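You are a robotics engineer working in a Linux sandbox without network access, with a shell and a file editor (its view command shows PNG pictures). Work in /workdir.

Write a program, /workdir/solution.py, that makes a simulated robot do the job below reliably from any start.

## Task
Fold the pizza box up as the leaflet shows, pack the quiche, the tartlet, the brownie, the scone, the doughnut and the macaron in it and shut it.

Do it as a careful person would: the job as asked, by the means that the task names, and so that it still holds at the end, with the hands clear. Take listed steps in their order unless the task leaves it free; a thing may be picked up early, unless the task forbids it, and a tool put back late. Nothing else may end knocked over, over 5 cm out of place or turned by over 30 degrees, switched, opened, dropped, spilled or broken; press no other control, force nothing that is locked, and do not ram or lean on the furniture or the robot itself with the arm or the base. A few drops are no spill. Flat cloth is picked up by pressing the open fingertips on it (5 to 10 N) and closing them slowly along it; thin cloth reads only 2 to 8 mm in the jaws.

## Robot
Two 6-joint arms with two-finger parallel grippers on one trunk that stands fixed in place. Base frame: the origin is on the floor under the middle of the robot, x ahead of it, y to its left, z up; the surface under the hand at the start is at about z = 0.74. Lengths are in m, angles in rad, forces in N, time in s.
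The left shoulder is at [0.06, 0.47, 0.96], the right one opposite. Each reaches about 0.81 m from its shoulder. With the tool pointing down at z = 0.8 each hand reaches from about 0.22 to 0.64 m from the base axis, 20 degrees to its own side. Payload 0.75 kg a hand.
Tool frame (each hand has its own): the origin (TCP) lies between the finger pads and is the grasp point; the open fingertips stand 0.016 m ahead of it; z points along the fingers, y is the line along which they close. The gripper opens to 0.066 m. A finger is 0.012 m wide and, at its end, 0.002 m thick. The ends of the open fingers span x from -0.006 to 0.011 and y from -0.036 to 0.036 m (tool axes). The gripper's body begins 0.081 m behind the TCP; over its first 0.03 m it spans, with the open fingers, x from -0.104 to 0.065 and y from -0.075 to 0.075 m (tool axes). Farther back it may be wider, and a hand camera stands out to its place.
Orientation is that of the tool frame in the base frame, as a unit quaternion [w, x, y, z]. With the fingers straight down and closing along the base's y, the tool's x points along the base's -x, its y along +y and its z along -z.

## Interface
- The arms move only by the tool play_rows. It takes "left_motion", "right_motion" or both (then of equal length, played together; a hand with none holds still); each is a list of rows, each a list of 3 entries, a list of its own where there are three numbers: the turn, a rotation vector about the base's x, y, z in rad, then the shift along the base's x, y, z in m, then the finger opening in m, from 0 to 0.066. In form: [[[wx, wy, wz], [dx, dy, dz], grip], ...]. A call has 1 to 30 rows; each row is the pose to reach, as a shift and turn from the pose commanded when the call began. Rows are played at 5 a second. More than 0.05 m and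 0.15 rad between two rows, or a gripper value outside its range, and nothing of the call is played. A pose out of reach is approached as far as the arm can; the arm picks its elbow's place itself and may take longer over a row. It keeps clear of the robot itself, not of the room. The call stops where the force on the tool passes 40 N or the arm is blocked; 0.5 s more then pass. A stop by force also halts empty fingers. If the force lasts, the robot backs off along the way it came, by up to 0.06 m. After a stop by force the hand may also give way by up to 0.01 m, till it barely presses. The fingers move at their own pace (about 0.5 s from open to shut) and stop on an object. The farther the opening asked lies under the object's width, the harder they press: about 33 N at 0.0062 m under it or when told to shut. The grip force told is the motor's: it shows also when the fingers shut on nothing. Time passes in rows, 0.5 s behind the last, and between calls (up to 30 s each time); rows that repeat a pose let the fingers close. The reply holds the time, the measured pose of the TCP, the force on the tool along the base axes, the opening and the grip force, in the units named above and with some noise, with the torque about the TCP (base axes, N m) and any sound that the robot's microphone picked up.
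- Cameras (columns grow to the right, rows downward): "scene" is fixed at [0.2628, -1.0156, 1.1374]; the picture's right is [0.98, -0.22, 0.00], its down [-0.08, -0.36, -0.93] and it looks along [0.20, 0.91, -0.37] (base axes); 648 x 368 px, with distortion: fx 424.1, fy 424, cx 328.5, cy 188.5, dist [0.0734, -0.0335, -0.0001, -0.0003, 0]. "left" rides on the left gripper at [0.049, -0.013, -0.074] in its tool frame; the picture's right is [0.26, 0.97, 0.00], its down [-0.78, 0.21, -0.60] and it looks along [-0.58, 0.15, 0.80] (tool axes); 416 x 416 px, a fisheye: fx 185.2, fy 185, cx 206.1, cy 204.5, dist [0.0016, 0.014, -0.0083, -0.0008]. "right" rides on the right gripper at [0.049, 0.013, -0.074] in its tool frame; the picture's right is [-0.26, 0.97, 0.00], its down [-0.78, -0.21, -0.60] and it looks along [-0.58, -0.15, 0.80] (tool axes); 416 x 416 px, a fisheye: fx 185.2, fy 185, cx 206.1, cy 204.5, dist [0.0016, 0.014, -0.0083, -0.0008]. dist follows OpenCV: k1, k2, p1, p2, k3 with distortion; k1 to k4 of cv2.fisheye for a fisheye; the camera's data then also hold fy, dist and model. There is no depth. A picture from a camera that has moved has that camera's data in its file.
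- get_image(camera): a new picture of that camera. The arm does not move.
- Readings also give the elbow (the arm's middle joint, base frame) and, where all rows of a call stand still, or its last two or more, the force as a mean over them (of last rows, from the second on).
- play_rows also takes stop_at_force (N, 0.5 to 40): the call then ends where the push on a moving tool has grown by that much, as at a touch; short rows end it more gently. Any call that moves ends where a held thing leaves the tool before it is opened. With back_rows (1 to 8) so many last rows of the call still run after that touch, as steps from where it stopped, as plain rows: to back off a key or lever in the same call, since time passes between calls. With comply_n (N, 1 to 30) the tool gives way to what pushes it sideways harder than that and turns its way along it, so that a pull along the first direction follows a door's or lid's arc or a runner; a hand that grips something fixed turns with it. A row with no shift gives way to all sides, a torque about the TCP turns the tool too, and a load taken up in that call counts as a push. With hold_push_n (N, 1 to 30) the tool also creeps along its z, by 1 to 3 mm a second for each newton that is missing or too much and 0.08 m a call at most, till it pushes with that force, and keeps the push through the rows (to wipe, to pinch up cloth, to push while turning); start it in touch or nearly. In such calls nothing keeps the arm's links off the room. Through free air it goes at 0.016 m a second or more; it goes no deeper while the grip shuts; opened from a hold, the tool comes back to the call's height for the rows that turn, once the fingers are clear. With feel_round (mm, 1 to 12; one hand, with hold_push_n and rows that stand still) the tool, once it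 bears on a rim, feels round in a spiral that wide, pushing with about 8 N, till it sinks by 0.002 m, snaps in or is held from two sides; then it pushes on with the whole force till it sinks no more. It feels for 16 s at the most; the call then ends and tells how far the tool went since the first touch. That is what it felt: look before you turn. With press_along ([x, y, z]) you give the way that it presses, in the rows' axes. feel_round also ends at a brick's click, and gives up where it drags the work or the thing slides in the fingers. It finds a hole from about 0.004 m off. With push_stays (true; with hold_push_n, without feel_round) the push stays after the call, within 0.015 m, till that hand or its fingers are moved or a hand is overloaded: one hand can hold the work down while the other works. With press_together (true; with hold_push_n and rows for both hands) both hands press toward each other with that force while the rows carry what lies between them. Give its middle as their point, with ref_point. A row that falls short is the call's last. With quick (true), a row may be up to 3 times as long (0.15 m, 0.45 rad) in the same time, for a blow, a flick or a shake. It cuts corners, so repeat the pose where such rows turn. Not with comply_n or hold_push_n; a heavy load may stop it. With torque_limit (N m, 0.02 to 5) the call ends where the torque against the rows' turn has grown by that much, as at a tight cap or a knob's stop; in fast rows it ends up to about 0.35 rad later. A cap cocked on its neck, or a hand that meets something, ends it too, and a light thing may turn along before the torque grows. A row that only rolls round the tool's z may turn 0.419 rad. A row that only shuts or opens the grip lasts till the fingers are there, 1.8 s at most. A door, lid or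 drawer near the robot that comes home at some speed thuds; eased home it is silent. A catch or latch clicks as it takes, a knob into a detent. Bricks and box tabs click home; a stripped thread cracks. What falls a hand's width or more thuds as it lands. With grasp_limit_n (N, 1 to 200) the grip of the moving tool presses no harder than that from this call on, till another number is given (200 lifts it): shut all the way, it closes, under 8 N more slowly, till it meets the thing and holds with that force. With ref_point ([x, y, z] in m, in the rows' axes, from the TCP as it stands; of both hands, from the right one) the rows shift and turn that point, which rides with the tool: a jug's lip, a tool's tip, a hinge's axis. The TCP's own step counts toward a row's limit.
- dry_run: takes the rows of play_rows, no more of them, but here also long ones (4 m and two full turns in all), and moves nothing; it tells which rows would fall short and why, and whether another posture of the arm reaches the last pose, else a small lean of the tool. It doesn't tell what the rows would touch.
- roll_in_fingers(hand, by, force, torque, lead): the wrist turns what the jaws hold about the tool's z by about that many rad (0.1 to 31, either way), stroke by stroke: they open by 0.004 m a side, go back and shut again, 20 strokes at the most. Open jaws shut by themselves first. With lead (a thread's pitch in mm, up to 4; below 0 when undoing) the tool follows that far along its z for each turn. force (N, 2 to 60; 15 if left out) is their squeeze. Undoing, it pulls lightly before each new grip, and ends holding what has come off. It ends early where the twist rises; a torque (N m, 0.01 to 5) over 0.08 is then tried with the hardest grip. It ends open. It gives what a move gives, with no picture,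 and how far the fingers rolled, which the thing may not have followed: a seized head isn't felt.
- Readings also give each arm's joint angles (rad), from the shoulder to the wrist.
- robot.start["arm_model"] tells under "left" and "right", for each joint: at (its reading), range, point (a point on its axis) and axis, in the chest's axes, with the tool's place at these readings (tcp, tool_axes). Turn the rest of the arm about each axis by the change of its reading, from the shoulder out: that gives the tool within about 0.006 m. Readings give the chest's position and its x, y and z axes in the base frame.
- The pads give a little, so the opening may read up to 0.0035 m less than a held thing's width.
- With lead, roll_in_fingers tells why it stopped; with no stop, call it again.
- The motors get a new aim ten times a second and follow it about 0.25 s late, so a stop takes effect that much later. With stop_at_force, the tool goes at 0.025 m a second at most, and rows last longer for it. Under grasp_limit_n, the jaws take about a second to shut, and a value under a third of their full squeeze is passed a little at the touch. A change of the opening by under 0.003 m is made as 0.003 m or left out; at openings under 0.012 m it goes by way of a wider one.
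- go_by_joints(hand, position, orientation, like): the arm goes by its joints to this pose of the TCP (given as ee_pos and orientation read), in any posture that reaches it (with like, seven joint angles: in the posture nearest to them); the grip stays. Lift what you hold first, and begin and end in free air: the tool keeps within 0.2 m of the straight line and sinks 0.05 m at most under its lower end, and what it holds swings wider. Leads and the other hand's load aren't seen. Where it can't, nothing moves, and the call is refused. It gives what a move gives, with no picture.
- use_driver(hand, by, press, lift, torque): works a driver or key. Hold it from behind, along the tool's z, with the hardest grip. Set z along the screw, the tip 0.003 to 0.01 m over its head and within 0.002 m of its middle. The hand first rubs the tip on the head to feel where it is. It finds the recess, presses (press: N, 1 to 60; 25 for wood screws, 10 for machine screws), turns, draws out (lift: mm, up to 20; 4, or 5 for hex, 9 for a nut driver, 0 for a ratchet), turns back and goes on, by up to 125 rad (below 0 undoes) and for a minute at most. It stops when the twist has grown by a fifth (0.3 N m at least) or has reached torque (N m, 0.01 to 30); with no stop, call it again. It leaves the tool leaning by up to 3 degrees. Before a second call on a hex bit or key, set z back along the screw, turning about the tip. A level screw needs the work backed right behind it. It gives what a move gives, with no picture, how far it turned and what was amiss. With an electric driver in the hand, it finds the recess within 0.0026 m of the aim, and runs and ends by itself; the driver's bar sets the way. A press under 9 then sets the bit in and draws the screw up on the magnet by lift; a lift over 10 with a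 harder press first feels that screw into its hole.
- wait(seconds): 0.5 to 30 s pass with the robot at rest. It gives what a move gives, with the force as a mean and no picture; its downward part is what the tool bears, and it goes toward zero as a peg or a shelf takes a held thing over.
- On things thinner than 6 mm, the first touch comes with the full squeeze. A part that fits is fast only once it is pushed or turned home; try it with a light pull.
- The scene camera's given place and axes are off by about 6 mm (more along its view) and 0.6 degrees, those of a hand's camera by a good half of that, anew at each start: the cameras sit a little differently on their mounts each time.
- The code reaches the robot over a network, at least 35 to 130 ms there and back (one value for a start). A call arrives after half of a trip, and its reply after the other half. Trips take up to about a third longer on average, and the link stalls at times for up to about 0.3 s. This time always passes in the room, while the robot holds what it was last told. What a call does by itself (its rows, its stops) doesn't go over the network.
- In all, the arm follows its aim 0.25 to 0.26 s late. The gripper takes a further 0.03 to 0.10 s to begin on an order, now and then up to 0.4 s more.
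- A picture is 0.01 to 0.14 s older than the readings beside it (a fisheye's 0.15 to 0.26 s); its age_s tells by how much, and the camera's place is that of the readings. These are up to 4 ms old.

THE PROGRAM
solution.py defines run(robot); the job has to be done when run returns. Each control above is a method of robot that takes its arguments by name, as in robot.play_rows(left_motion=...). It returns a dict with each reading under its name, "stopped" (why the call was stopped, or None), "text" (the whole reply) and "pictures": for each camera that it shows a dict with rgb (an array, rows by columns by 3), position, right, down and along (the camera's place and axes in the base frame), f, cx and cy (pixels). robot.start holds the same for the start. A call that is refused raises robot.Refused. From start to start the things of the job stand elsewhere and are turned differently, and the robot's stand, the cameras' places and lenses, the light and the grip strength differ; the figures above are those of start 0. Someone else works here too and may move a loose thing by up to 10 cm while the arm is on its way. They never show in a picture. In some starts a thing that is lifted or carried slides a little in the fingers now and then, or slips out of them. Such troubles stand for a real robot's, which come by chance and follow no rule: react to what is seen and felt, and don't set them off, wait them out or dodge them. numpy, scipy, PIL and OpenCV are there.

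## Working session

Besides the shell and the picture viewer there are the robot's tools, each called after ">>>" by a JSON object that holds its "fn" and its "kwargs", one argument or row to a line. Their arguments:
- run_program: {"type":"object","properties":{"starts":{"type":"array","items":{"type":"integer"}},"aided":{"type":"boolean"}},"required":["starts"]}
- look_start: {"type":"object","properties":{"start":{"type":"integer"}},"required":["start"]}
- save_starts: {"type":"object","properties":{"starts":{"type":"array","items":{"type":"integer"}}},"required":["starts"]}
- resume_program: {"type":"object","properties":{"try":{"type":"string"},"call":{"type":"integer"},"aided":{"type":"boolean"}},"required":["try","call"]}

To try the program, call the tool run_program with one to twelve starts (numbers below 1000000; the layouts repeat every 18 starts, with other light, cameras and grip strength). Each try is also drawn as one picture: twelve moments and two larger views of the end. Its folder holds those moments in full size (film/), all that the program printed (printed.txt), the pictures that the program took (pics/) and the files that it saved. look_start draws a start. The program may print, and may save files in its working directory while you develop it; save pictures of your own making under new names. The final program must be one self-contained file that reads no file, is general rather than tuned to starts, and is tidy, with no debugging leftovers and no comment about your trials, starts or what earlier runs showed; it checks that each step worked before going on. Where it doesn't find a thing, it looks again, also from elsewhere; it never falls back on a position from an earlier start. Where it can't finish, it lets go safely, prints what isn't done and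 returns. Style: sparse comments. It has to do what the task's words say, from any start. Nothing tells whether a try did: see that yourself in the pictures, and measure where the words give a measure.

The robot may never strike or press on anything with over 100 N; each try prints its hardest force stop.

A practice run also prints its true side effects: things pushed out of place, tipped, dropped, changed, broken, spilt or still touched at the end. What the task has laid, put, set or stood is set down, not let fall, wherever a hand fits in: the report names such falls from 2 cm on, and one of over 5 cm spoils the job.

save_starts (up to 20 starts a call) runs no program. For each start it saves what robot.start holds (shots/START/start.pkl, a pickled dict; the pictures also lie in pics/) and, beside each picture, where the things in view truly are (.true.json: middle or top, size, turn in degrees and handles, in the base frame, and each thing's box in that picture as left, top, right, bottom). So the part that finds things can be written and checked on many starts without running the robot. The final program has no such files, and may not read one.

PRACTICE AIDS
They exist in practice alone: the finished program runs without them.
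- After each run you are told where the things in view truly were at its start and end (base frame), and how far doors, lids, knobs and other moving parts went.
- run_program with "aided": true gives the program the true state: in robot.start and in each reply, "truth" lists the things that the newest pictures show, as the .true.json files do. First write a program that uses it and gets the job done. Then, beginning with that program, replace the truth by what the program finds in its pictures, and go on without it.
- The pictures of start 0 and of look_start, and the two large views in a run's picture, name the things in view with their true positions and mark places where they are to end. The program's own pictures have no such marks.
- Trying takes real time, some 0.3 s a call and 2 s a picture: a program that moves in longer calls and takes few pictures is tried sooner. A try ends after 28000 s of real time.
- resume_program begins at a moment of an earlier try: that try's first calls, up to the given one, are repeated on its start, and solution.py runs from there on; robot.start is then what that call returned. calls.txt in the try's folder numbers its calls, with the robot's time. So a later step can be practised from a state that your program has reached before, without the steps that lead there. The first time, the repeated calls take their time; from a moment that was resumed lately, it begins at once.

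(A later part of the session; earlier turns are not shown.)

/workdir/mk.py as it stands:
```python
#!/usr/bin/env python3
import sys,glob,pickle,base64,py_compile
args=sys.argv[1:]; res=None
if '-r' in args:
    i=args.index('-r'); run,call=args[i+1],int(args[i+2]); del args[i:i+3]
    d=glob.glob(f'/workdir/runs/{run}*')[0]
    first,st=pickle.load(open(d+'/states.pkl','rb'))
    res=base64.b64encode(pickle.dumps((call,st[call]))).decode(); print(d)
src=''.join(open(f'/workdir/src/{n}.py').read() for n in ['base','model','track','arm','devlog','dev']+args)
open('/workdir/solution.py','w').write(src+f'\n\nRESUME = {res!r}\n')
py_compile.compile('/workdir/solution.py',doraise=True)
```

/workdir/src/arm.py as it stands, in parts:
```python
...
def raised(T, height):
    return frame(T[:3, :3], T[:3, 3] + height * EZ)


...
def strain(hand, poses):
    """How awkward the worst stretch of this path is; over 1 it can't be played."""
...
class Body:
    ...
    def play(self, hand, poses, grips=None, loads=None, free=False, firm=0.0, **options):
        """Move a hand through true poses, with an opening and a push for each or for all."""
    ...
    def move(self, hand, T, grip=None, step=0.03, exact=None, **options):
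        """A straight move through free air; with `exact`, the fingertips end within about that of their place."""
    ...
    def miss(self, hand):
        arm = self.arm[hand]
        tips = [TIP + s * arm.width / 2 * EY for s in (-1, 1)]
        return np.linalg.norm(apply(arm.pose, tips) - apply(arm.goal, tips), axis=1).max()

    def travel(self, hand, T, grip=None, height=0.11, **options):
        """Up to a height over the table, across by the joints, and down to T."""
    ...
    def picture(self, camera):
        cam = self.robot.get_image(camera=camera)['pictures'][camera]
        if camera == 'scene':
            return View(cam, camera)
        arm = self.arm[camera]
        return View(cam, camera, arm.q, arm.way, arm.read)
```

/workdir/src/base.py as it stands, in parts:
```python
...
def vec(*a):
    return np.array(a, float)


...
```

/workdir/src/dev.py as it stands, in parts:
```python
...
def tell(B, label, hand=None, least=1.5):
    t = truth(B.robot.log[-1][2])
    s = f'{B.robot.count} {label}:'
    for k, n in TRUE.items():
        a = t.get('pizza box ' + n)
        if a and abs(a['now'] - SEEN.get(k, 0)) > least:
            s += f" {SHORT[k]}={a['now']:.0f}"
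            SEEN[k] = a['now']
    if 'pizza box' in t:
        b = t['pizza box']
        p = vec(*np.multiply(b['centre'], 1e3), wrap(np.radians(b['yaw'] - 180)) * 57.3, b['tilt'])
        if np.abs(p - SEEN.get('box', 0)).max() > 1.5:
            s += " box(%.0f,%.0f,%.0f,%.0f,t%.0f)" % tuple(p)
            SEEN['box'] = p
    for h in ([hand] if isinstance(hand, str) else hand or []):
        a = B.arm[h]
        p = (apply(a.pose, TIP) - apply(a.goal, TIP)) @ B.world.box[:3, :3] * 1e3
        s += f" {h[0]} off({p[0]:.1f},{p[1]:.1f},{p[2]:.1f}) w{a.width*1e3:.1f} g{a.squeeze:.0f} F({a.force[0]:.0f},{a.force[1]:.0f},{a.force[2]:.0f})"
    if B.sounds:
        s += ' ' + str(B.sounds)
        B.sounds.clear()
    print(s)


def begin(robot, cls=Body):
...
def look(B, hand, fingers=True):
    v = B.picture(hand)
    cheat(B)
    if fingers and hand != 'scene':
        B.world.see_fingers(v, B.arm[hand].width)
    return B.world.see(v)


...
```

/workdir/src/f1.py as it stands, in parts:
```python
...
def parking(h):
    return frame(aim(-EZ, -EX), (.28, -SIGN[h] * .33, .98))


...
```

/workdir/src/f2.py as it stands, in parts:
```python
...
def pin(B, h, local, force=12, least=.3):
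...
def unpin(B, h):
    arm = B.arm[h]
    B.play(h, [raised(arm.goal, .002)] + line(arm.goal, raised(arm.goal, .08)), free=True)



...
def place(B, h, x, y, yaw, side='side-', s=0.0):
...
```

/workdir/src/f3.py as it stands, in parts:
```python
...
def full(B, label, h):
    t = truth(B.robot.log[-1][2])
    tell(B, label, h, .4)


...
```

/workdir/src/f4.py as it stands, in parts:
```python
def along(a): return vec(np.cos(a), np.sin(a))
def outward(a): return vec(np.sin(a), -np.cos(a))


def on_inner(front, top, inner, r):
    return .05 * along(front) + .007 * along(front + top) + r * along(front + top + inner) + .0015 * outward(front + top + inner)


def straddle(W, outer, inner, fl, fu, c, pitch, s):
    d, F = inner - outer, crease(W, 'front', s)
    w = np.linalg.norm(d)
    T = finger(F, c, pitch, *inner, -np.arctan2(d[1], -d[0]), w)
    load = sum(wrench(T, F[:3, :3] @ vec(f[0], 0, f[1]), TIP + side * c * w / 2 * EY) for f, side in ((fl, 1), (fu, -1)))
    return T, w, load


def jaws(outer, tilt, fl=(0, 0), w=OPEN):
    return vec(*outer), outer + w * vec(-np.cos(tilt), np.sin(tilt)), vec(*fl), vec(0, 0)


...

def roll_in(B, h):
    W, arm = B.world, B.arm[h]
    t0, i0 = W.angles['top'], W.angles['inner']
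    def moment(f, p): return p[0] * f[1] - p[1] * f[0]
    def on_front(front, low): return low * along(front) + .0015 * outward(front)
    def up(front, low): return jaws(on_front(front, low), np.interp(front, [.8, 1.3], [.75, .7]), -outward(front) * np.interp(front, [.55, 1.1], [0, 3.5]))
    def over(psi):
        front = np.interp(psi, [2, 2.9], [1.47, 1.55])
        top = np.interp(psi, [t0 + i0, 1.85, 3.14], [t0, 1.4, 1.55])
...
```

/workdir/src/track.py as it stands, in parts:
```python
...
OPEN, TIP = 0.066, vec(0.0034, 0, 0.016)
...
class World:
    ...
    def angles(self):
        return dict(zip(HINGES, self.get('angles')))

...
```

>>> {"fn": "resume_program", "kwargs": {
  "try": "029_start15",
  "call": 228,
  "aided": true
}}

```text
start 15: the program ran to its end; ended at 365 s after 29 calls; force stops 0; side effects: tartbox is still touched; picture: runs/030_start15/film.png
truly, at the start (base frame, m): pizza box middle [0.385, -0.156, 0.741], turned -178.0 degrees; quiche middle [0.52, 0.246, 0.759], turned 143.0 degrees; pizza box inside top [0.385, -0.158, 0.743], turned -178.0 degrees; tartlet middle [0.454, 0.294, 0.759], turned 143.0 degrees; brownie middle [0.471, 0.18, 0.76], turned 143.0 degrees; scone middle [0.405, 0.229, 0.763], turned 143.0 degrees; doughnut middle [0.422, 0.114, 0.761], turned 143.0 degrees; macaron middle [0.356, 0.163, 0.761], turned 143.0 degrees; pastry board middle [0.438, 0.204, 0.745], turned 143.0 degrees; pizza box right front ear middle [0.26, -0.033, 0.741], turned to -0.0 degrees (shut 90.0, open 0.0); pizza box right side middle [0.263, -0.16, 0.741], turned to 0.0 degrees (shut 90.0, open 0.0); pizza box front wall middle [0.381, -0.03, 0.741], turned to -0.0 degrees (shut 90.0, open 0.0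); pizza box inner wall middle [0.379, 0.027, 0.741], turned to 0.0 degrees (shut 90.0, open 0.0); pizza box wall top middle [0.38, -0.001, 0.741], turned to -0.0 degrees (shut 90.0, open 0.0); pizza box right back ear middle [0.267, -0.286, 0.741], turned to 0.0 degrees (shut 90.0, open 0.0); pizza box left front ear middle [0.503, -0.026, 0.741], turned to -0.0 degrees (shut 90.0, open 0.0)
truly, at the end (base frame, m): pizza box middle [0.371, -0.147, 0.741], turned -179.0 degrees; quiche middle [0.52, 0.246, 0.759], turned 143.0 degrees; pizza box inside top [0.371, -0.149, 0.743], turned -179.0 degrees; tartlet middle [0.454, 0.294, 0.759], turned 143.0 degrees; brownie middle [0.471, 0.18, 0.76], turned 143.0 degrees; scone middle [0.405, 0.229, 0.763], turned 143.0 degrees; doughnut middle [0.422, 0.114, 0.761], turned 143.0 degrees; macaron middle [0.356, 0.163, 0.761], turned 143.0 degrees; pizza box back wall middle [0.373, -0.274, 0.741], turned to 0.1 degrees (shut 90.0, open 0.0); pizza box inner wall middle [0.368, -0.019, 0.799], turned to 38.3 degrees (shut 90.0, open 0.0); pizza box left back ear middle [0.446, -0.244, 0.771], turned to 89.9 degrees (shut 90.0, open 0.0); pizza box right back ear middle [0.3, -0.247, 0.77], turned to 89.4 degrees (shut 90.0, open 0.0); pizza box wall top middle [0.368, -0.006, 0.776], turned to 47.5 degrees (shut 90.0, open 0.0); pizza box front wall middle [0.368, -0.026, 0.757], turned to 37.8 degrees (shut 90.0, open 0.0); pizza box right front ear middle [0.297, -0.051, 0.77], turned to 90.3 degrees (shut 90.0, open 0.0); pizza box left front ear middle [0.44, -0.049, 0.771], turned to 93.2 degrees (shut 90.0, open 0.0)
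truly, parts that move: pizza box right front ear turns from 90 (shut) to 0 (open) degrees: -0 at the start, -0 to 128 on the way, 90.3 at the end; pizza box right side turns from 90 (shut) to 0 (open) degrees: 0 at the start, 0 to 87.8 on the way, 81.7 at the end; pizza box front wall turns from 90 (shut) to 0 (open) degrees: -0 at the start, -0.2 to 79.7 on the way, 37.8 at the end; pizza box inner wall turns from 90 (shut) to 0 (open) degrees: 0 at the start, 0 to 76.6 on the way, 38.3 at the end; pizza box wall top turns from 90 (shut) to 0 (open) degrees: -0 at the start, -0 to 91.6 on the way, 47.5 at the end; pizza box right back ear turns from 90 (shut) to 0 (open) degrees: 0 at the start, 0 to 89.7 on the way, 89.4 at the end; pizza box left front ear turns from 90 (shut) to 0 (open) degrees: -0 at the start, -0 to 108.7 on the way, 93.2 at the end; pizza box left side turns from 90 (shut) to 0 (open) degrees: 80.3 at the start, 80.3 to 80.4 on the way, 80.4 at the end
roll [ 1.6   1.   -0.2  -0.02]
234 behind: fe+=93 fe-=91 be+=90 be-=90 front=31 top=53 inner=13 box(383,-170,741,-3,t0) l off(-1.1,1.0,-0.4) w65.7 g0 F(0,-0,2)
235 step 0 w66: l off(2.4,0.3,-0.3) w65.7 g0 F(-2,2,1)
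236 step 1 w66: front=37 l off(5.7,4.4,-0.8) w65.9 g0 F(-2,3,0)
237 step 2 w66: front=49 l off(2.0,2.2,-3.3) w66.0 g1 F(1,2,-3)
238 step 3 w66: front=58 back=1 box(383,-170,743,-3,t1) l off(2.7,1.5,0.5) w66.0 g1 F(-0,6,-1)
239 step 4 w66: front=68 back=1 l off(2.2,2.2,1.6) w66.0 g1 F(-1,6,-0)
240 step 5 w66: front=80 l off(1.8,2.3,-0.0) w66.0 g1 F(-1,7,-0)
241 step 6 w45: front=65 top=60 inner=17 back=0 box(384,-172,741,-3,t0) l off(2.7,3.6,-4.7) w60.2 g22 F(3,6,0)
242 step 7 w45: top=65 inner=18 box(383,-174,741,-3,t0) l off(3.0,3.5,-2.8) w58.8 g19 F(0,9,-1)
243 step 8 w44: front=58 top=76 inner=21 l off(1.5,5.8,-4.6) w55.4 g21 F(-1,12,0)
244 step 9 w42: front=60 top=78 inner=22 l off(0.7,3.4,-3.4) w54.8 g19 F(0,11,1)
245 step 10 w39: fe+=96 fe-=93 front=63 top=79 l off(-0.3,0.6,-1.1) w54.5 g19 F(2,6,0)
246 step 11 w36: fe+=100 fe-=97 front=66 inner=22 l off(-1.5,-1.9,1.0) w54.5 g18 F(2,2,0)
247 step 12 w30: fe+=106 fe-=102 front=69 top=78 inner=26 l off(-2.0,-6.2,3.6) w54.0 g22 F(2,0,1)
248 step 13 w26: fe+=104 fe-=100 front=65 top=84 inner=29 box(381,-173,742,-2,t0) l off(-3.0,-3.7,1.2) w53.4 g21 F(2,1,-0)
249 step 14 w23: fe+=106 fe-=101 front=66 top=79 inner=35 back=1 l off(-3.0,-5.8,3.7) w53.1 g20 F(2,-0,1)
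250 step 15 w20: fe+=108 fe-=103 front=69 top=73 inner=43 box(381,-171,743,-1,t1) l off(-4.8,-7.6,4.5) w52.7 g19 F(2,0,0)
251 step 16 w17: fe+=109 fe-=104 front=70 top=66 inner=50 l off(-7.3,-7.0,3.5) w52.5 g18 F(2,-1,0)
252 step 17 w14: fe+=108 fe-=103 front=70 top=65 inner=52 back=2 box(375,-161,744,1,t1) l off(-15.7,1.4,2.7) w52.2 g18 F(5,-11,-0)
253 step 18 w11: fe+=104 fe-=96 front=68 top=46 inner=74 back=0 box(369,-147,741,2,t0) l off(-23.8,18.7,-0.6) w50.3 g18 F(3,-10,0)
254 squeeze: fe-=91 top=44 inner=77 box(369,-145,742,2,t0) l off(-24.9,20.9,-0.5) w49.9 g22 F(2,-7,0)
255 open: fe+=93 fe-=90 front=46 top=48 inner=38 box(370,-147,741,1,t0) l off(-12.7,26.5,2.2) w66.0 g0 F(-0,1,1)
257 off: front=38 l off(-13.1,32.0,-0.7) w65.8 g0 F(0,2,-1)
```

```bash
cd /workdir; python3 - <<'E'
s=open('/workdir/src/f4.py').read()
s=s[:s.index('def roll_in')]+'''def roll_in(B, h, r=.027):
    W, arm = B.world, B.arm[h]
    def moment(f, p): return p[0] * f[1] - p[1] * f[0]
    def state(front, top, inner, bend=1.0, back=0.0):
        a = front + top + inner
        tip = on_inner(front, top, inner, r) + back * outward(a)
        low = np.interp(top + inner, [1.3, 2.2, 3.14], [.036, .03, .023])
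        d = tip - low * along(front) - .0015 * outward(front)
        tilt = np.arctan2(d[1], -d[0])
        fu = -outward(a) * bend * .12 / r
        fl = -outward(front) * max(0, .12 - moment(fu, tip)) / low * (tilt < .8)
        return tip + min(OPEN, np.linalg.norm(d)) * vec(np.cos(min(tilt, .8)), -np.sin(min(tilt, .8))), tip, fl, fu
    def path():
        f0, t0, i0 = [W.angles[n] for n in ('front', 'top', 'inner')]
        o, t, *_ = state(f0, t0, i0, 0, .015)
        P = [(o + (0, .05), t + (0, .05), vec(0, 0), vec(0, 0)), state(f0, t0, i0, 0, .015)]
        P += [state(f0 + k * (1.47 - f0), t0 + .15 * k, i0 + .08 * k, .5 * k) for k in np.linspace(0, 1, 5)]
        for psi in np.r_[t0 + i0 + .4:3.1:.17, 3.14]:
            top = np.interp(psi, [t0 + i0 + .23, 1.9, 3.14], [t0 + .15, 1.4, 1.55])
            P.append(state(np.interp(psi, [2, 2.9], [1.47, 1.55]), top, psi - top))
        return P
    best = min((strain(h, [straddle(W, *k, c, p, s)[0] for k in path()[::3]]) + abs(p) + 5 * abs(s), c, p, s)
               for c in (-1, 1) for p in np.arange(-.6, .61, .1) for s in (0, -.015, .015))
    print('roll', np.round(best, 2))
    how = best[1:]
    B.travel(h, *straddle(W, *path()[0], *how)[:2]); look(B, h); B.picture('right')
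    states = path()[1:]
    B.move(h, *straddle(W, *states[0], *how)[:2], exact=.002); full(B, 'behind', h)
    for k, (a, b) in enumerate(zip(states, states[1:])):
        P, ws, loads = zip(*[straddle(W, *[x + t * (y - x) for x, y in zip(a, b)], *how) for t in np.linspace(0, 1, 4)[1:]])
        B.play(h, P, ws, loads, firm=.6, grasp_limit_n=200); full(B, f'step {k} w{ws[-1] * 1e3:.0f}', h)
        if B.miss(h) > .02: break
    B.play(h, [arm.goal] * 3, 0.0, loads[-1], firm=.01); full(B, 'squeeze', h)
    B.play(h, [arm.goal] * 3, OPEN); full(B, 'open', h)
    B.move(h, raised(arm.goal, .06))
    look(B, h); full(B, 'off', h)
'''
open('/workdir/src/f4.py','w').write(s)
E
./mk.py f1 f2 f3 f4 e21 -r 029 228
```

```text
/workdir/runs/029_start15
```

>>> {"fn": "resume_program", "kwargs": {
  "try": "029_start15",
  "call": 228,
  "aided": true
}}

```text
start 15: the program ran to its end; ended at 361 s after 24 calls; force stops 0; side effects: none; picture: runs/031_start15/film.png
truly, at the start (base frame, m): pizza box middle [0.385, -0.156, 0.741], turned -178.0 degrees; quiche middle [0.52, 0.246, 0.759], turned 143.0 degrees; pizza box inside top [0.385, -0.158, 0.743], turned -178.0 degrees; tartlet middle [0.454, 0.294, 0.759], turned 143.0 degrees; brownie middle [0.471, 0.18, 0.76], turned 143.0 degrees; scone middle [0.405, 0.229, 0.763], turned 143.0 degrees; doughnut middle [0.422, 0.114, 0.761], turned 143.0 degrees; macaron middle [0.356, 0.163, 0.761], turned 143.0 degrees; pastry board middle [0.438, 0.204, 0.745], turned 143.0 degrees; pizza box right front ear middle [0.26, -0.033, 0.741], turned to -0.0 degrees (shut 90.0, open 0.0); pizza box right side middle [0.263, -0.16, 0.741], turned to 0.0 degrees (shut 90.0, open 0.0); pizza box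 front wall middle [0.381, -0.03, 0.741], turned to -0.0 degrees (shut 90.0, open 0.0); pizza box inner wall middle [0.379, 0.027, 0.741], turned to 0.0 degrees (shut 90.0, open 0.0); pizza box wall top middle [0.38, -0.001, 0.741], turned to -0.0 degrees (shut 90.0, open 0.0); pizza box right back ear middle [0.267, -0.286, 0.741], turned to 0.0 degrees (shut 90.0, open 0.0); pizza box left front ear middle [0.503, -0.026, 0.741], turned to -0.0 degrees (shut 90.0, open 0.0)
truly, at the end (base frame, m): pizza box middle [0.387, -0.165, 0.742], turned 175.0 degrees; quiche middle [0.52, 0.246, 0.759], turned 143.0 degrees; tartlet middle [0.454, 0.294, 0.759], turned 143.0 degrees; brownie middle [0.471, 0.18, 0.76], turned 143.0 degrees; scone middle [0.405, 0.229, 0.763], turned 143.0 degrees; doughnut middle [0.422, 0.114, 0.761], turned 143.0 degrees; macaron middle [0.356, 0.163, 0.761], turned 143.0 degrees; pizza box back wall middle [0.375, -0.292, 0.741], turned to -0.0 degrees (shut 90.0, open 0.0); pizza box inner wall middle [0.397, -0.055, 0.801], turned to 37.5 degrees (shut 90.0, open 0.0); pizza box left back ear middle [0.45, -0.27, 0.771], turned to 89.8 degrees (shut 90.0, open 0.0); pizza box right back ear middle [0.306, -0.257, 0.77], turned to 89.6 degrees (shut 90.0, open 0.0); pizza box wall top middle [0.399, -0.034, 0.784], turned to 56.2 degrees (shut 90.0, open 0.0); pizza box front wall middle [0.398, -0.048, 0.761], turned to 50.7 degrees (shut 90.0, open 0.0); pizza box right front ear middle [0.325, -0.06, 0.77], turned to 88.2 degrees (shut 90.0, open 0.0); pizza box left front ear middle [0.468, -0.073, 0.771], turned to 88.1 degrees (shut 90.0, open 0.0); pizza box left side middle [0.487, -0.175, 0.766], turned to 80.5 degrees (shut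 90.0, open 0.0)
truly, parts that move: pizza box right front ear turns from 90 (shut) to 0 (open) degrees: -0 at the start, -0 to 94.6 on the way, 88.2 at the end; pizza box right side turns from 90 (shut) to 0 (open) degrees: 0 at the start, 0 to 81.7 on the way, 81.7 at the end; pizza box front wall turns from 90 (shut) to 0 (open) degrees: -0 at the start, -0 to 89.4 on the way, 50.7 at the end; pizza box inner wall turns from 90 (shut) to 0 (open) degrees: 0 at the start, 0 to 72.6 on the way, 37.5 at the end; pizza box wall top turns from 90 (shut) to 0 (open) degrees: -0 at the start, -0 to 97.5 on the way, 56.2 at the end; pizza box right back ear turns from 90 (shut) to 0 (open) degrees: 0 at the start, 0 to 89.6 on the way, 89.6 at the end; pizza box left front ear turns from 90 (shut) to 0 (open) degrees: -0 at the start, -0 to 98.2 on the way, 88.1 at the end; pizza box back wall turns from 90 (shut) to 0 (open) degrees: 0.1 at the start, -0 to 1.3 on the way, -0 at the end
roll [ 1.55 -1.   -0.6   0.  ]
233 behind: s+=80 fe+=93 fe-=91 be+=90 be-=90 front=31 top=53 inner=13 box(383,-170,741,-3,t0) l off(0.6,1.3,-0.9) w51.0 g0 F(-2,1,2)
234 step 0 w43: front=33 top=54 l off(2.4,1.1,0.9) w42.1 g0 F(-1,3,1)
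235 step 1 w43: front=40 top=63 inner=14 l off(0.9,1.3,0.6) w42.1 g0 F(-1,3,2)
236 step 2 w42: front=51 top=67 inner=14 l off(1.1,1.8,-0.9) w42.0 g0 F(-1,4,1)
237 step 3 w42: front=64 top=68 inner=15 l off(2.1,2.7,-0.3) w42.8 g1 F(-2,6,3)
238 step 4 w42: front=82 top=62 inner=14 l off(1.7,1.1,1.6) w42.6 g1 F(-1,5,3)
239 step 5 w40: s+=82 fe+=97 fe-=94 front=84 top=63 inner=19 l off(2.0,-0.9,3.7) w40.5 g2 F(0,4,6)
240 step 6 w38: s+=83 fe+=98 fe-=95 top=66 inner=23 l off(2.4,-1.4,5.3) w38.8 g4 F(1,3,8)
241 step 7 w36: s+=88 fe-=94 front=84 top=78 l off(2.7,-0.9,3.7) w36.6 g2 F(2,3,8)
242 step 8 w33: s+=91 fe+=95 fe-=91 front=83 top=88 inner=24 l off(2.1,-0.3,3.1) w34.1 g1 F(1,3,8)
243 step 9 w31: s+=92 fe-=92 front=84 top=86 inner=30 l off(2.2,-1.4,5.3) w32.4 g4 F(2,6,10)
244 step 10 w27: fe+=94 fe-=89 front=84 top=82 inner=42 l off(2.7,-2.2,6.8) w30.6 g6 F(2,6,12)
245 step 11 w23: s+=90 fe+=91 fe-=90 front=89 top=98 inner=47 l off(1.2,-2.3,2.6) w21.9 g2 F(2,4,9)
stopped: stopped in row 3 (left hand): the held thing left the tool; the commanded pose is now the measured one
246 step 12 w19: fe+=90 fe-=90 top=97 inner=62 l off(0.0,0.0,0.0) w18.9 g7 F(-1,1,2)
247 step 13 w15: front=89 top=96 inner=63 back=1 box(382,-169,744,-3,t1) l off(-6.7,-4.5,2.4) w18.3 g14 F(-0,8,2)
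248 step 14 w10: s+=90 top=90 inner=72 back=0 box(378,-173,742,-4,t0) l off(-12.3,-11.0,1.0) w16.6 g24 F(2,-5,-1)
249 squeeze: inner=73 l off(-12.4,-11.0,1.1) w16.5 g23 F(2,-4,-2)
250 open: s+=88 fe+=89 fe-=89 front=84 top=72 inner=48 box(387,-166,742,-5,t0) l off(-1.1,-5.9,9.0) w65.5 g0 F(0,-1,-0)
252 off: s+=80 fe+=88 fe-=88 front=51 top=56 inner=38 l off(6.4,-4.5,16.8) w65.3 g0 F(-1,1,-1)
```

```bash
cd /workdir; python3 - <<'E'
s=open('/workdir/src/f4.py').read()
s=s.replace("def roll_in(B, h, r=.027):","def roll_in(B, h):")
s=s.replace("        a = front + top + inner\n        tip = on_inner(front, top, inner, r) + back","        a, r = front + top + inner, np.interp(top + inner, [1.7, 2.6], [.035, .041])\n        tip = on_inner(front, top, inner, r) + back")
s=s.replace("[1.3, 2.2, 3.14], [.036, .03, .023])","[1.5, 2.7, 3.14], [.036, .012, .009])")
s=s.replace("for c in (-1, 1) for p in np.arange(-.6, .61, .1) for s in (0, -.015, .015))\n    print('roll'","for c in (-1, 1) for p in np.arange(-.6, .61, .1) for s in (-.02, -.05))\n    print('roll'")
s=s.replace("full(B, 'squeeze', h)\n","full(B, 'squeeze', h)\n    B.play(h, [arm.goal] * 3, arm.width + .006); full(B, 'ease', h)\n")
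open('/workdir/src/f4.py','w').write(s)
s=open('/workdir/src/dev.py').read()
s=s.replace("    if B.sounds:\n","    extra = [k for k in B.robot.log[-1][2] if not k.startswith(('left', 'right', 'chest', 'clock', 'truth', 'text', 'stopped', 'pictures'))]\n    s += ''.join(f' <{k}: {B.robot.log[-1][2][k]}>' for k in extra)\n    if B.sounds:\n")
open('/workdir/src/dev.py','w').write(s)
E
./mk.py f1 f2 f3 f4 e21 -r 029 228
```

```text
/workdir/runs/029_start15
```

>>> {"fn": "resume_program", "kwargs": {
  "try": "029_start15",
  "call": 228,
  "aided": true
}}

```text
start 15: the program ran to its end; ended at 363 s after 27 calls; force stops 1, the hardest at 40 N; side effects: none; picture: runs/032_start15/film.png
truly, at the start (base frame, m): pizza box middle [0.385, -0.156, 0.741], turned -178.0 degrees; quiche middle [0.52, 0.246, 0.759], turned 143.0 degrees; pizza box inside top [0.385, -0.158, 0.743], turned -178.0 degrees; tartlet middle [0.454, 0.294, 0.759], turned 143.0 degrees; brownie middle [0.471, 0.18, 0.76], turned 143.0 degrees; scone middle [0.405, 0.229, 0.763], turned 143.0 degrees; doughnut middle [0.422, 0.114, 0.761], turned 143.0 degrees; macaron middle [0.356, 0.163, 0.761], turned 143.0 degrees; pastry board middle [0.438, 0.204, 0.745], turned 143.0 degrees; pizza box right front ear middle [0.26, -0.033, 0.741], turned to -0.0 degrees (shut 90.0, open 0.0); pizza box right side middle [0.263, -0.16, 0.741], turned to 0.0 degrees (shut 90.0, open 0.0); pizza box front wall middle [0.381, -0.03, 0.741], turned to -0.0 degrees (shut 90.0, open 0.0); pizza box inner wall middle [0.379, 0.027, 0.741], turned to 0.0 degrees (shut 90.0, open 0.0); pizza box wall top middle [0.38, -0.001, 0.741], turned to -0.0 degrees (shut 90.0, open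 0.0); pizza box right back ear middle [0.267, -0.286, 0.741], turned to 0.0 degrees (shut 90.0, open 0.0); pizza box left front ear middle [0.503, -0.026, 0.741], turned to -0.0 degrees (shut 90.0, open 0.0)
truly, at the end (base frame, m): pizza box middle [0.38, -0.179, 0.741], turned 175.0 degrees; quiche middle [0.52, 0.246, 0.759], turned 143.0 degrees; pizza box inside top [0.38, -0.181, 0.743], turned 175.0 degrees; tartlet middle [0.454, 0.294, 0.759], turned 143.0 degrees; brownie middle [0.471, 0.18, 0.76], turned 143.0 degrees; scone middle [0.405, 0.229, 0.763], turned 143.0 degrees; doughnut middle [0.422, 0.114, 0.761], turned 143.0 degrees; macaron middle [0.356, 0.163, 0.761], turned 143.0 degrees; pizza box back wall middle [0.37, -0.305, 0.741], turned to -0.0 degrees (shut 90.0, open 0.0); pizza box left back ear middle [0.445, -0.283, 0.771], turned to 89.8 degrees (shut 90.0, open 0.0); pizza box inner wall middle [0.389, -0.068, 0.801], turned to 38.8 degrees (shut 90.0, open 0.0); pizza box right back ear middle [0.3, -0.271, 0.77], turned to 89.5 degrees (shut 90.0, open 0.0); pizza box wall top middle [0.391, -0.047, 0.784], turned to 54.2 degrees (shut 90.0, open 0.0); pizza box right front ear middle [0.317, -0.075, 0.77], turned to 88.6 degrees (shut 90.0, open 0.0); pizza box left side middle [0.481, -0.187, 0.766], turned to 80.4 degrees (shut 90.0, open 0.0); pizza box front wall middle [0.39, -0.062, 0.761], turned to 50.6 degrees (shut 90.0, open 0.0)
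truly, parts that move: pizza box right front ear turns from 90 (shut) to 0 (open) degrees: -0 at the start, -0 to 105.9 on the way, 88.6 at the end; pizza box right side turns from 90 (shut) to 0 (open) degrees: 0 at the start, 0 to 91.5 on the way, 89 at the end; pizza box front wall turns from 90 (shut) to 0 (open) degrees: -0 at the start, -0 to 90.9 on the way, 50.6 at the end; pizza box inner wall turns from 90 (shut) to 0 (open) degrees: 0 at the start, 0 to 72.1 on the way, 38.8 at the end; pizza box wall top turns from 90 (shut) to 0 (open) degrees: -0 at the start, -0 to 96.6 on the way, 54.2 at the end; pizza box right back ear turns from 90 (shut) to 0 (open) degrees: 0 at the start, 0 to 89.6 on the way, 89.5 at the end; pizza box left front ear turns from 90 (shut) to 0 (open) degrees: -0 at the start, -0 to -0 on the way, -0 at the end; pizza box back wall turns from 90 (shut) to 0 (open) degrees: 0.1 at the start, -0 to 4 on the way, -0 at the end
roll [ 1.47  1.   -0.2  -0.05]
234 behind: s+=80 fe-=91 be+=90 be-=90 front=31 top=53 inner=13 box(383,-170,741,-3,t0) l off(-0.1,0.5,-1.0) w57.0 g0 F(-1,3,1)
235 step 0 w51: front=33 top=55 l off(1.5,0.9,-0.1) w49.9 g0 F(-1,2,2)
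236 step 1 w51: front=42 top=62 inner=14 l off(1.4,2.0,-0.9) w49.9 g0 F(-2,3,1)
237 step 2 w50: front=51 top=68 inner=15 l off(0.8,1.5,-0.4) w49.8 g0 F(-1,4,1)
238 step 3 w49: front=78 top=54 inner=13 l off(0.8,-3.5,10.8) w49.3 g0 F(-3,7,9)
239 step 4 w49: s-=82 fe-=99 front=85 top=65 inner=16 l off(1.7,-0.1,-2.0) w50.0 g0 F(-0,4,3)
240 step 5 w47: s-=83 fe-=103 front=88 inner=19 l off(1.2,-0.9,1.0) w47.7 g2 F(-0,2,5)
241 step 6 w46: s-=84 fe-=106 front=90 top=66 inner=22 l off(0.9,-2.0,3.6) w47.9 g2 F(0,1,7)
242 step 7 w45: s-=89 front=89 top=78 l off(0.4,-1.8,2.7) w45.4 g2 F(-1,2,6)
243 step 8 w43: s-=91 fe-=105 front=89 top=81 inner=24 l off(0.5,-1.8,5.7) w43.5 g2 F(-0,5,10)
244 step 9 w40: top=79 inner=27 l off(0.5,-2.8,11.1) w42.0 g4 F(-6,14,18)
245 step 10 w36: front=90 top=72 inner=38 l off(0.5,-4.6,14.9) w40.4 g10 F(-7,15,23)
246 step 11 w31: s-=92 fe-=104 front=91 top=66 inner=50 l off(0.7,-5.9,18.2) w38.4 g18 F(-7,18,28)
stopped: stopped in row 3 (left hand): the force on the tool passed its limit at 40 N (the readings are from after the stop); the commanded pose is now the measured one
247 step 12 w25: s-=90 fe-=90 front=89 top=97 inner=62 back=2 box(384,-171,745,-3,t2) l off(0.0,0.0,0.0) w25.1 g6 F(2,-3,-4) <stops so far: 1, the hardest at 40 N>
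248 step 13 w19: front=89 top=94 inner=66 back=3 l off(-0.1,-4.8,5.5) w22.9 g22 F(-1,11,2) <stops so far: 1, the hardest at 40 N>
249 step 14 w12: top=91 inner=70 back=4 box(384,-171,748,-3,t3) l off(-4.1,-8.6,8.3) w22.1 g20 F(3,-1,0) <stops so far: 1, the hardest at 40 N>
250 step 15 w10: top=91 inner=71 back=1 box(376,-175,744,-3,t1) l off(-10.7,-12.2,1.6) w21.9 g20 F(4,-6,-0) <stops so far: 1, the hardest at 40 N>
251 squeeze: top=90 inner=72 l off(-10.8,-12.3,1.7) w21.7 g19 F(3,-6,-1) <stops so far: 1, the hardest at 40 N>
252 ease: s-=89 front=88 top=86 inner=67 back=4 box(378,-172,749,-4,t4) l off(-5.8,-10.7,17.8) w27.4 g2 F(-1,-1,-3) <stops so far: 1, the hardest at 40 N>
253 open: fe-=89 front=56 top=54 inner=39 back=0 box(381,-178,742,-5,t0) l off(3.6,-9.6,24.9) w66.0 g0 F(2,-4,-1) <stops so far: 1, the hardest at 40 N>
255 off: front=51 l off(8.5,-10.7,32.7) w66.0 g0 F(0,0,-1) <taken: >
```

```bash
cd /workdir; python3 - <<'E'
s=open('/workdir/src/f4.py').read()
s=s[:s.index('def roll_in')]+'''def roll_in(B, h):
    W, arm = B.world, B.arm[h]
    def moment(f, p): return p[0] * f[1] - p[1] * f[0]
    def state(front, top, inner, bend=1.0, back=0.0):
        psi = top + inner
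        a, r = front + psi, np.interp(psi, [1.7, 2.5], [.031, .038])
        tip = on_inner(front, top, inner, r) + back * outward(a)
        low = np.interp(psi, [1.5, 2.5], [.034, .026])
        d = tip - low * along(front) - .004 * outward(front)
        tilt = min(.8, np.arctan2(d[1], -d[0]))
        fu = -outward(a) * bend * .17 / r
        fl = -outward(front) * max(0, .13 - moment(fu, tip)) / low * (tilt < .8)
        return tip + min(OPEN, np.linalg.norm(d)) * vec(np.cos(tilt), -np.sin(tilt)), tip, fl, fu
    def path():
        f0, t0, i0 = [W.angles[n] for n in ('front', 'top', 'inner')]
        o, t, *_ = state(f0, t0, i0, 0, .015)
        P = [(o + (0, .05), t + (0, .05), vec(0, 0), vec(0, 0)), state(f0, t0, i0, 0, .015)]
        P += [state(f0 + k * (1.42 - f0), t0 + .15 * k, i0 + .08 * k, .5 * k) for k in np.linspace(0, 1, 4)]
        for psi in np.linspace(t0 + i0 + .23, 2.5, 7)[1:]:
            top = np.interp(psi, [t0 + i0 + .23, 1.9, 2.5], [t0 + .15, 1.4, 1.5])
            P.append(state(np.interp(psi, [2, 2.5], [1.42, 1.5]), top, psi - top))
        return P + [jaws((.002, .02), -.15, w=w) for w in (.028, .02, .012)]
    best = min((strain(h, [straddle(W, *k, c, p, s)[0] for k in path()[::2]]) + abs(p) + 5 * abs(s), c, p, s)
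               for c in (-1, 1) for p in np.arange(-.6, .61, .1) for s in (0, -.02, -.04))
    print('roll', np.round(best, 2))
    how = best[1:]
    B.travel(h, *straddle(W, *path()[0], *how)[:2]); look(B, h); B.picture('right')
    states = path()[1:]
    B.move(h, *straddle(W, *states[0], *how)[:2], exact=.002); full(B, 'behind', h)
    for k, (a, b) in enumerate(zip(states, states[1:])):
        P, ws, loads = zip(*[straddle(W, *[x + t * (y - x) for x, y in zip(a, b)], *how) for t in np.linspace(0, 1, 4)[1:]])
        B.play(h, P, ws, loads, firm=.6 if k < 11 else .01, grasp_limit_n=200); full(B, f'step {k} w{ws[-1] * 1e3:.0f}', h)
        if B.miss(h) > .02: break
    B.play(h, [arm.goal] * 3, 0.0, firm=.01); full(B, 'squeeze', h)
    B.play(h, [straddle(W, *jaws((.002, .019), t, w=.01), *how)[0] for t in (-.1, -.05, 0, 0)], 0.0); full(B, 'upright', h)
    B.play(h, [arm.goal] * 3, arm.width + .006); full(B, 'ease', h)
    B.play(h, [arm.goal] * 3, OPEN); full(B, 'open', h)
    B.move(h, raised(arm.goal, .06))
    look(B, h); full(B, 'off', h)
'''
open('/workdir/src/f4.py','w').write(s)
s=open('/workdir/src/dev.py').read()
s=s.replace("'stopped', 'pictures'))]","'stop', 'pictures', 'taken'))]")
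open('/workdir/src/dev.py','w').write(s)
E
cat > src/e21.py <<'E'


def job(robot):
    B = begin(robot); W = B.world
    B.travel('left', parking('left'))
    unpin(B, 'right')
    place(B, 'right', .36, -.10, 0, 'side+')
    pin(B, 'right', (0, -.07))
    roll_in(B, 'left')
E
./mk.py f1 f2 f3 f4 e21 -r 029 228
```

```text
/workdir/runs/029_start15
```

>>> {"fn": "resume_program", "kwargs": {
  "try": "029_start15",
  "call": 228,
  "aided": true
}}

```text
start 15: the program ran to its end; ended at 383 s after 41 calls; force stops 0; side effects: tartbox is still touched; picture: runs/033_start15/film.png
truly, at the start (base frame, m): pizza box middle [0.385, -0.156, 0.741], turned -178.0 degrees; quiche middle [0.52, 0.246, 0.759], turned 143.0 degrees; pizza box inside top [0.385, -0.158, 0.743], turned -178.0 degrees; tartlet middle [0.454, 0.294, 0.759], turned 143.0 degrees; brownie middle [0.471, 0.18, 0.76], turned 143.0 degrees; scone middle [0.405, 0.229, 0.763], turned 143.0 degrees; doughnut middle [0.422, 0.114, 0.761], turned 143.0 degrees; macaron middle [0.356, 0.163, 0.761], turned 143.0 degrees; pastry board middle [0.438, 0.204, 0.745], turned 143.0 degrees; pizza box right front ear middle [0.26, -0.033, 0.741], turned to -0.0 degrees (shut 90.0, open 0.0); pizza box right side middle [0.263, -0.16, 0.741], turned to 0.0 degrees (shut 90.0, open 0.0); pizza box front wall middle [0.381, -0.03, 0.741], turned to -0.0 degrees (shut 90.0, open 0.0); pizza box inner wall middle [0.379, 0.027, 0.741], turned to 0.0 degrees (shut 90.0, open 0.0); pizza box wall top middle [0.38, -0.001, 0.741], turned to -0.0 degrees (shut 90.0, open 0.0); pizza box right back ear middle [0.267, -0.286, 0.741], turned to 0.0 degrees (shut 90.0, open 0.0);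 pizza box left front ear middle [0.503, -0.026, 0.741], turned to -0.0 degrees (shut 90.0, open 0.0)
truly, at the end (base frame, m): pizza box middle [0.369, -0.099, 0.741], turned 179.0 degrees; quiche middle [0.52, 0.246, 0.759], turned 143.0 degrees; brownie middle [0.471, 0.18, 0.76], turned 143.0 degrees; scone middle [0.405, 0.229, 0.763], turned 143.0 degrees; doughnut middle [0.422, 0.114, 0.761], turned 143.0 degrees; macaron middle [0.356, 0.163, 0.761], turned 143.0 degrees; pizza box inner wall middle [0.37, 0.019, 0.809], turned to 13.3 degrees (shut 90.0, open 0.0); pizza box back wall middle [0.367, -0.226, 0.742], turned to 0.2 degrees (shut 90.0, open 0.0); pizza box wall top middle [0.37, 0.032, 0.784], turned to 53.3 degrees (shut 90.0, open 0.0); pizza box left back ear middle [0.44, -0.199, 0.771], turned to 89.9 degrees (shut 90.0, open 0.0); pizza box right back ear middle [0.295, -0.197, 0.77], turned to 89.6 degrees (shut 90.0, open 0.0); pizza box front wall middle [0.37, 0.018, 0.761], turned to 52.2 degrees (shut 90.0, open 0.0); pizza box right front ear middle [0.299, -0.001, 0.77], turned to 90.8 degrees (shut 90.0, open 0.0); pizza box left front ear middle [0.442, -0.004, 0.771], turned to 93.2 degrees (shut 90.0, open 0.0); pizza box left side middle [0.469, -0.101, 0.766], turned to 80.5 degrees (shut 90.0, open 0.0); pizza box right side middle [0.269, -0.098, 0.766], turned to 81.7 degrees (shut 90.0, open 0.0)
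truly, parts that move: pizza box right front ear turns from 90 (shut) to 0 (open) degrees: -0 at the start, -0 to 116.4 on the way, 90.8 at the end; pizza box right side turns from 90 (shut) to 0 (open) degrees: 0 at the start, 0 to 81.7 on the way, 81.7 at the end; pizza box front wall turns from 90 (shut) to 0 (open) degrees: -0 at the start, -0 to 91.4 on the way, 52.2 at the end; pizza box inner wall turns from 90 (shut) to 0 (open) degrees: 0 at the start, 0 to 29 on the way, 13.3 at the end; pizza box wall top turns from 90 (shut) to 0 (open) degrees: -0 at the start, -0 to 77.4 on the way, 53.3 at the end; pizza box right back ear turns from 90 (shut) to 0 (open) degrees: 0 at the start, 0 to 89.6 on the way, 89.6 at the end; pizza box left front ear turns from 90 (shut) to 0 (open) degrees: -0 at the start, -0 to 120.4 on the way, 93.2 at the end; pizza box back wall turns from 90 (shut) to 0 (open) degrees: 0.1 at the start, -0.2 to 0.2 on the way, 0.2 at the end
239 gripped: s+=88 s-=82 fe+=93 be+=90 be-=90 front=30 top=53 inner=13 box(388,-170,742,-3,t0) r off(-0.8,-0.2,0.0) w2.2 g23 F(1,1,-1)
240 moved: s+=90 box(368,-99,742,-1,t0) r off(1.8,-1.3,2.4) w2.0 g23 F(-3,-4,1)
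242 off 132/166: s+=80 fe-=91
248 pin tilt 0.30: r off(-0.3,-0.3,0.9) w0.0 g13 F(-1,-1,18)
roll [ 0.92 -1.   -0.4   0.  ]
253 behind: l off(-0.7,0.2,-1.2) w56.9 g0 F(-1,2,2)
254 step 0 w50: front=32 top=54 l off(0.8,0.9,0.4) w49.9 g0 F(-1,2,1)
255 step 1 w50: front=44 top=62 inner=13 l off(0.2,1.3,-0.4) w49.8 g0 F(-2,3,1)
256 step 2 w49: front=55 top=71 inner=15 l off(0.4,0.9,-0.6) w49.8 g0 F(-2,4,2)
257 step 3 w48: front=71 top=74 inner=17 l off(2.3,3.5,-0.6) w47.3 g2 F(-2,6,3)
stopped: None row 3 (row 3: joint 4 at its end (1 is at the shoulder); short by 0.005 m and 0.07 rad)
258 step 4 w46: fe+=96 fe-=93 front=74 l off(0.0,0.0,0.0) w47.4 g1 F(0,3,4)
259 step 5 w45: s+=83 fe+=109 fe-=106 front=84 top=73 inner=18 l off(2.3,-3.9,4.3) w45.2 g2 F(0,4,4)
260 step 6 w43: s+=85 fe+=114 fe-=110 front=87 l off(2.6,-5.3,8.1) w44.7 g0 F(1,2,7)
261 step 7 w41: s+=90 fe+=119 fe-=115 front=90 top=77 inner=20 l off(2.5,-6.4,9.4) w42.8 g2 F(3,2,7)
262 step 8 w39: s+=92 fe+=120 fe-=116 front=91 top=76 inner=23 l off(1.7,-8.0,15.0) w40.9 g5 F(-2,7,16)
263 step 9 w35: fe+=120 top=74 inner=26 l off(1.4,-9.0,21.8) w40.5 g11 F(-6,12,25)
264 squeeze: fe+=119 top=72 inner=29 l off(1.5,-9.0,21.7) w40.1 g22 F(-7,11,23)
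265 upright: fe+=118 fe-=115 top=74 inner=26 l off(0.7,-11.6,28.0) w26.2 g23 F(-4,8,14)
266 ease: s+=91 fe+=116 fe-=111 top=76 inner=22 l off(0.9,-15.4,29.2) w32.9 g1 F(-5,8,20)
267 open: s+=92 fe+=115 fe-=113 top=75 inner=26 l off(3.0,-12.0,24.7) w64.7 g0 F(-3,6,16)
269 off: s+=80 fe+=93 fe-=91 front=52 top=53 inner=13 l off(-0.6,-8.0,5.8) w65.9 g0 F(-0,0,-1)
```

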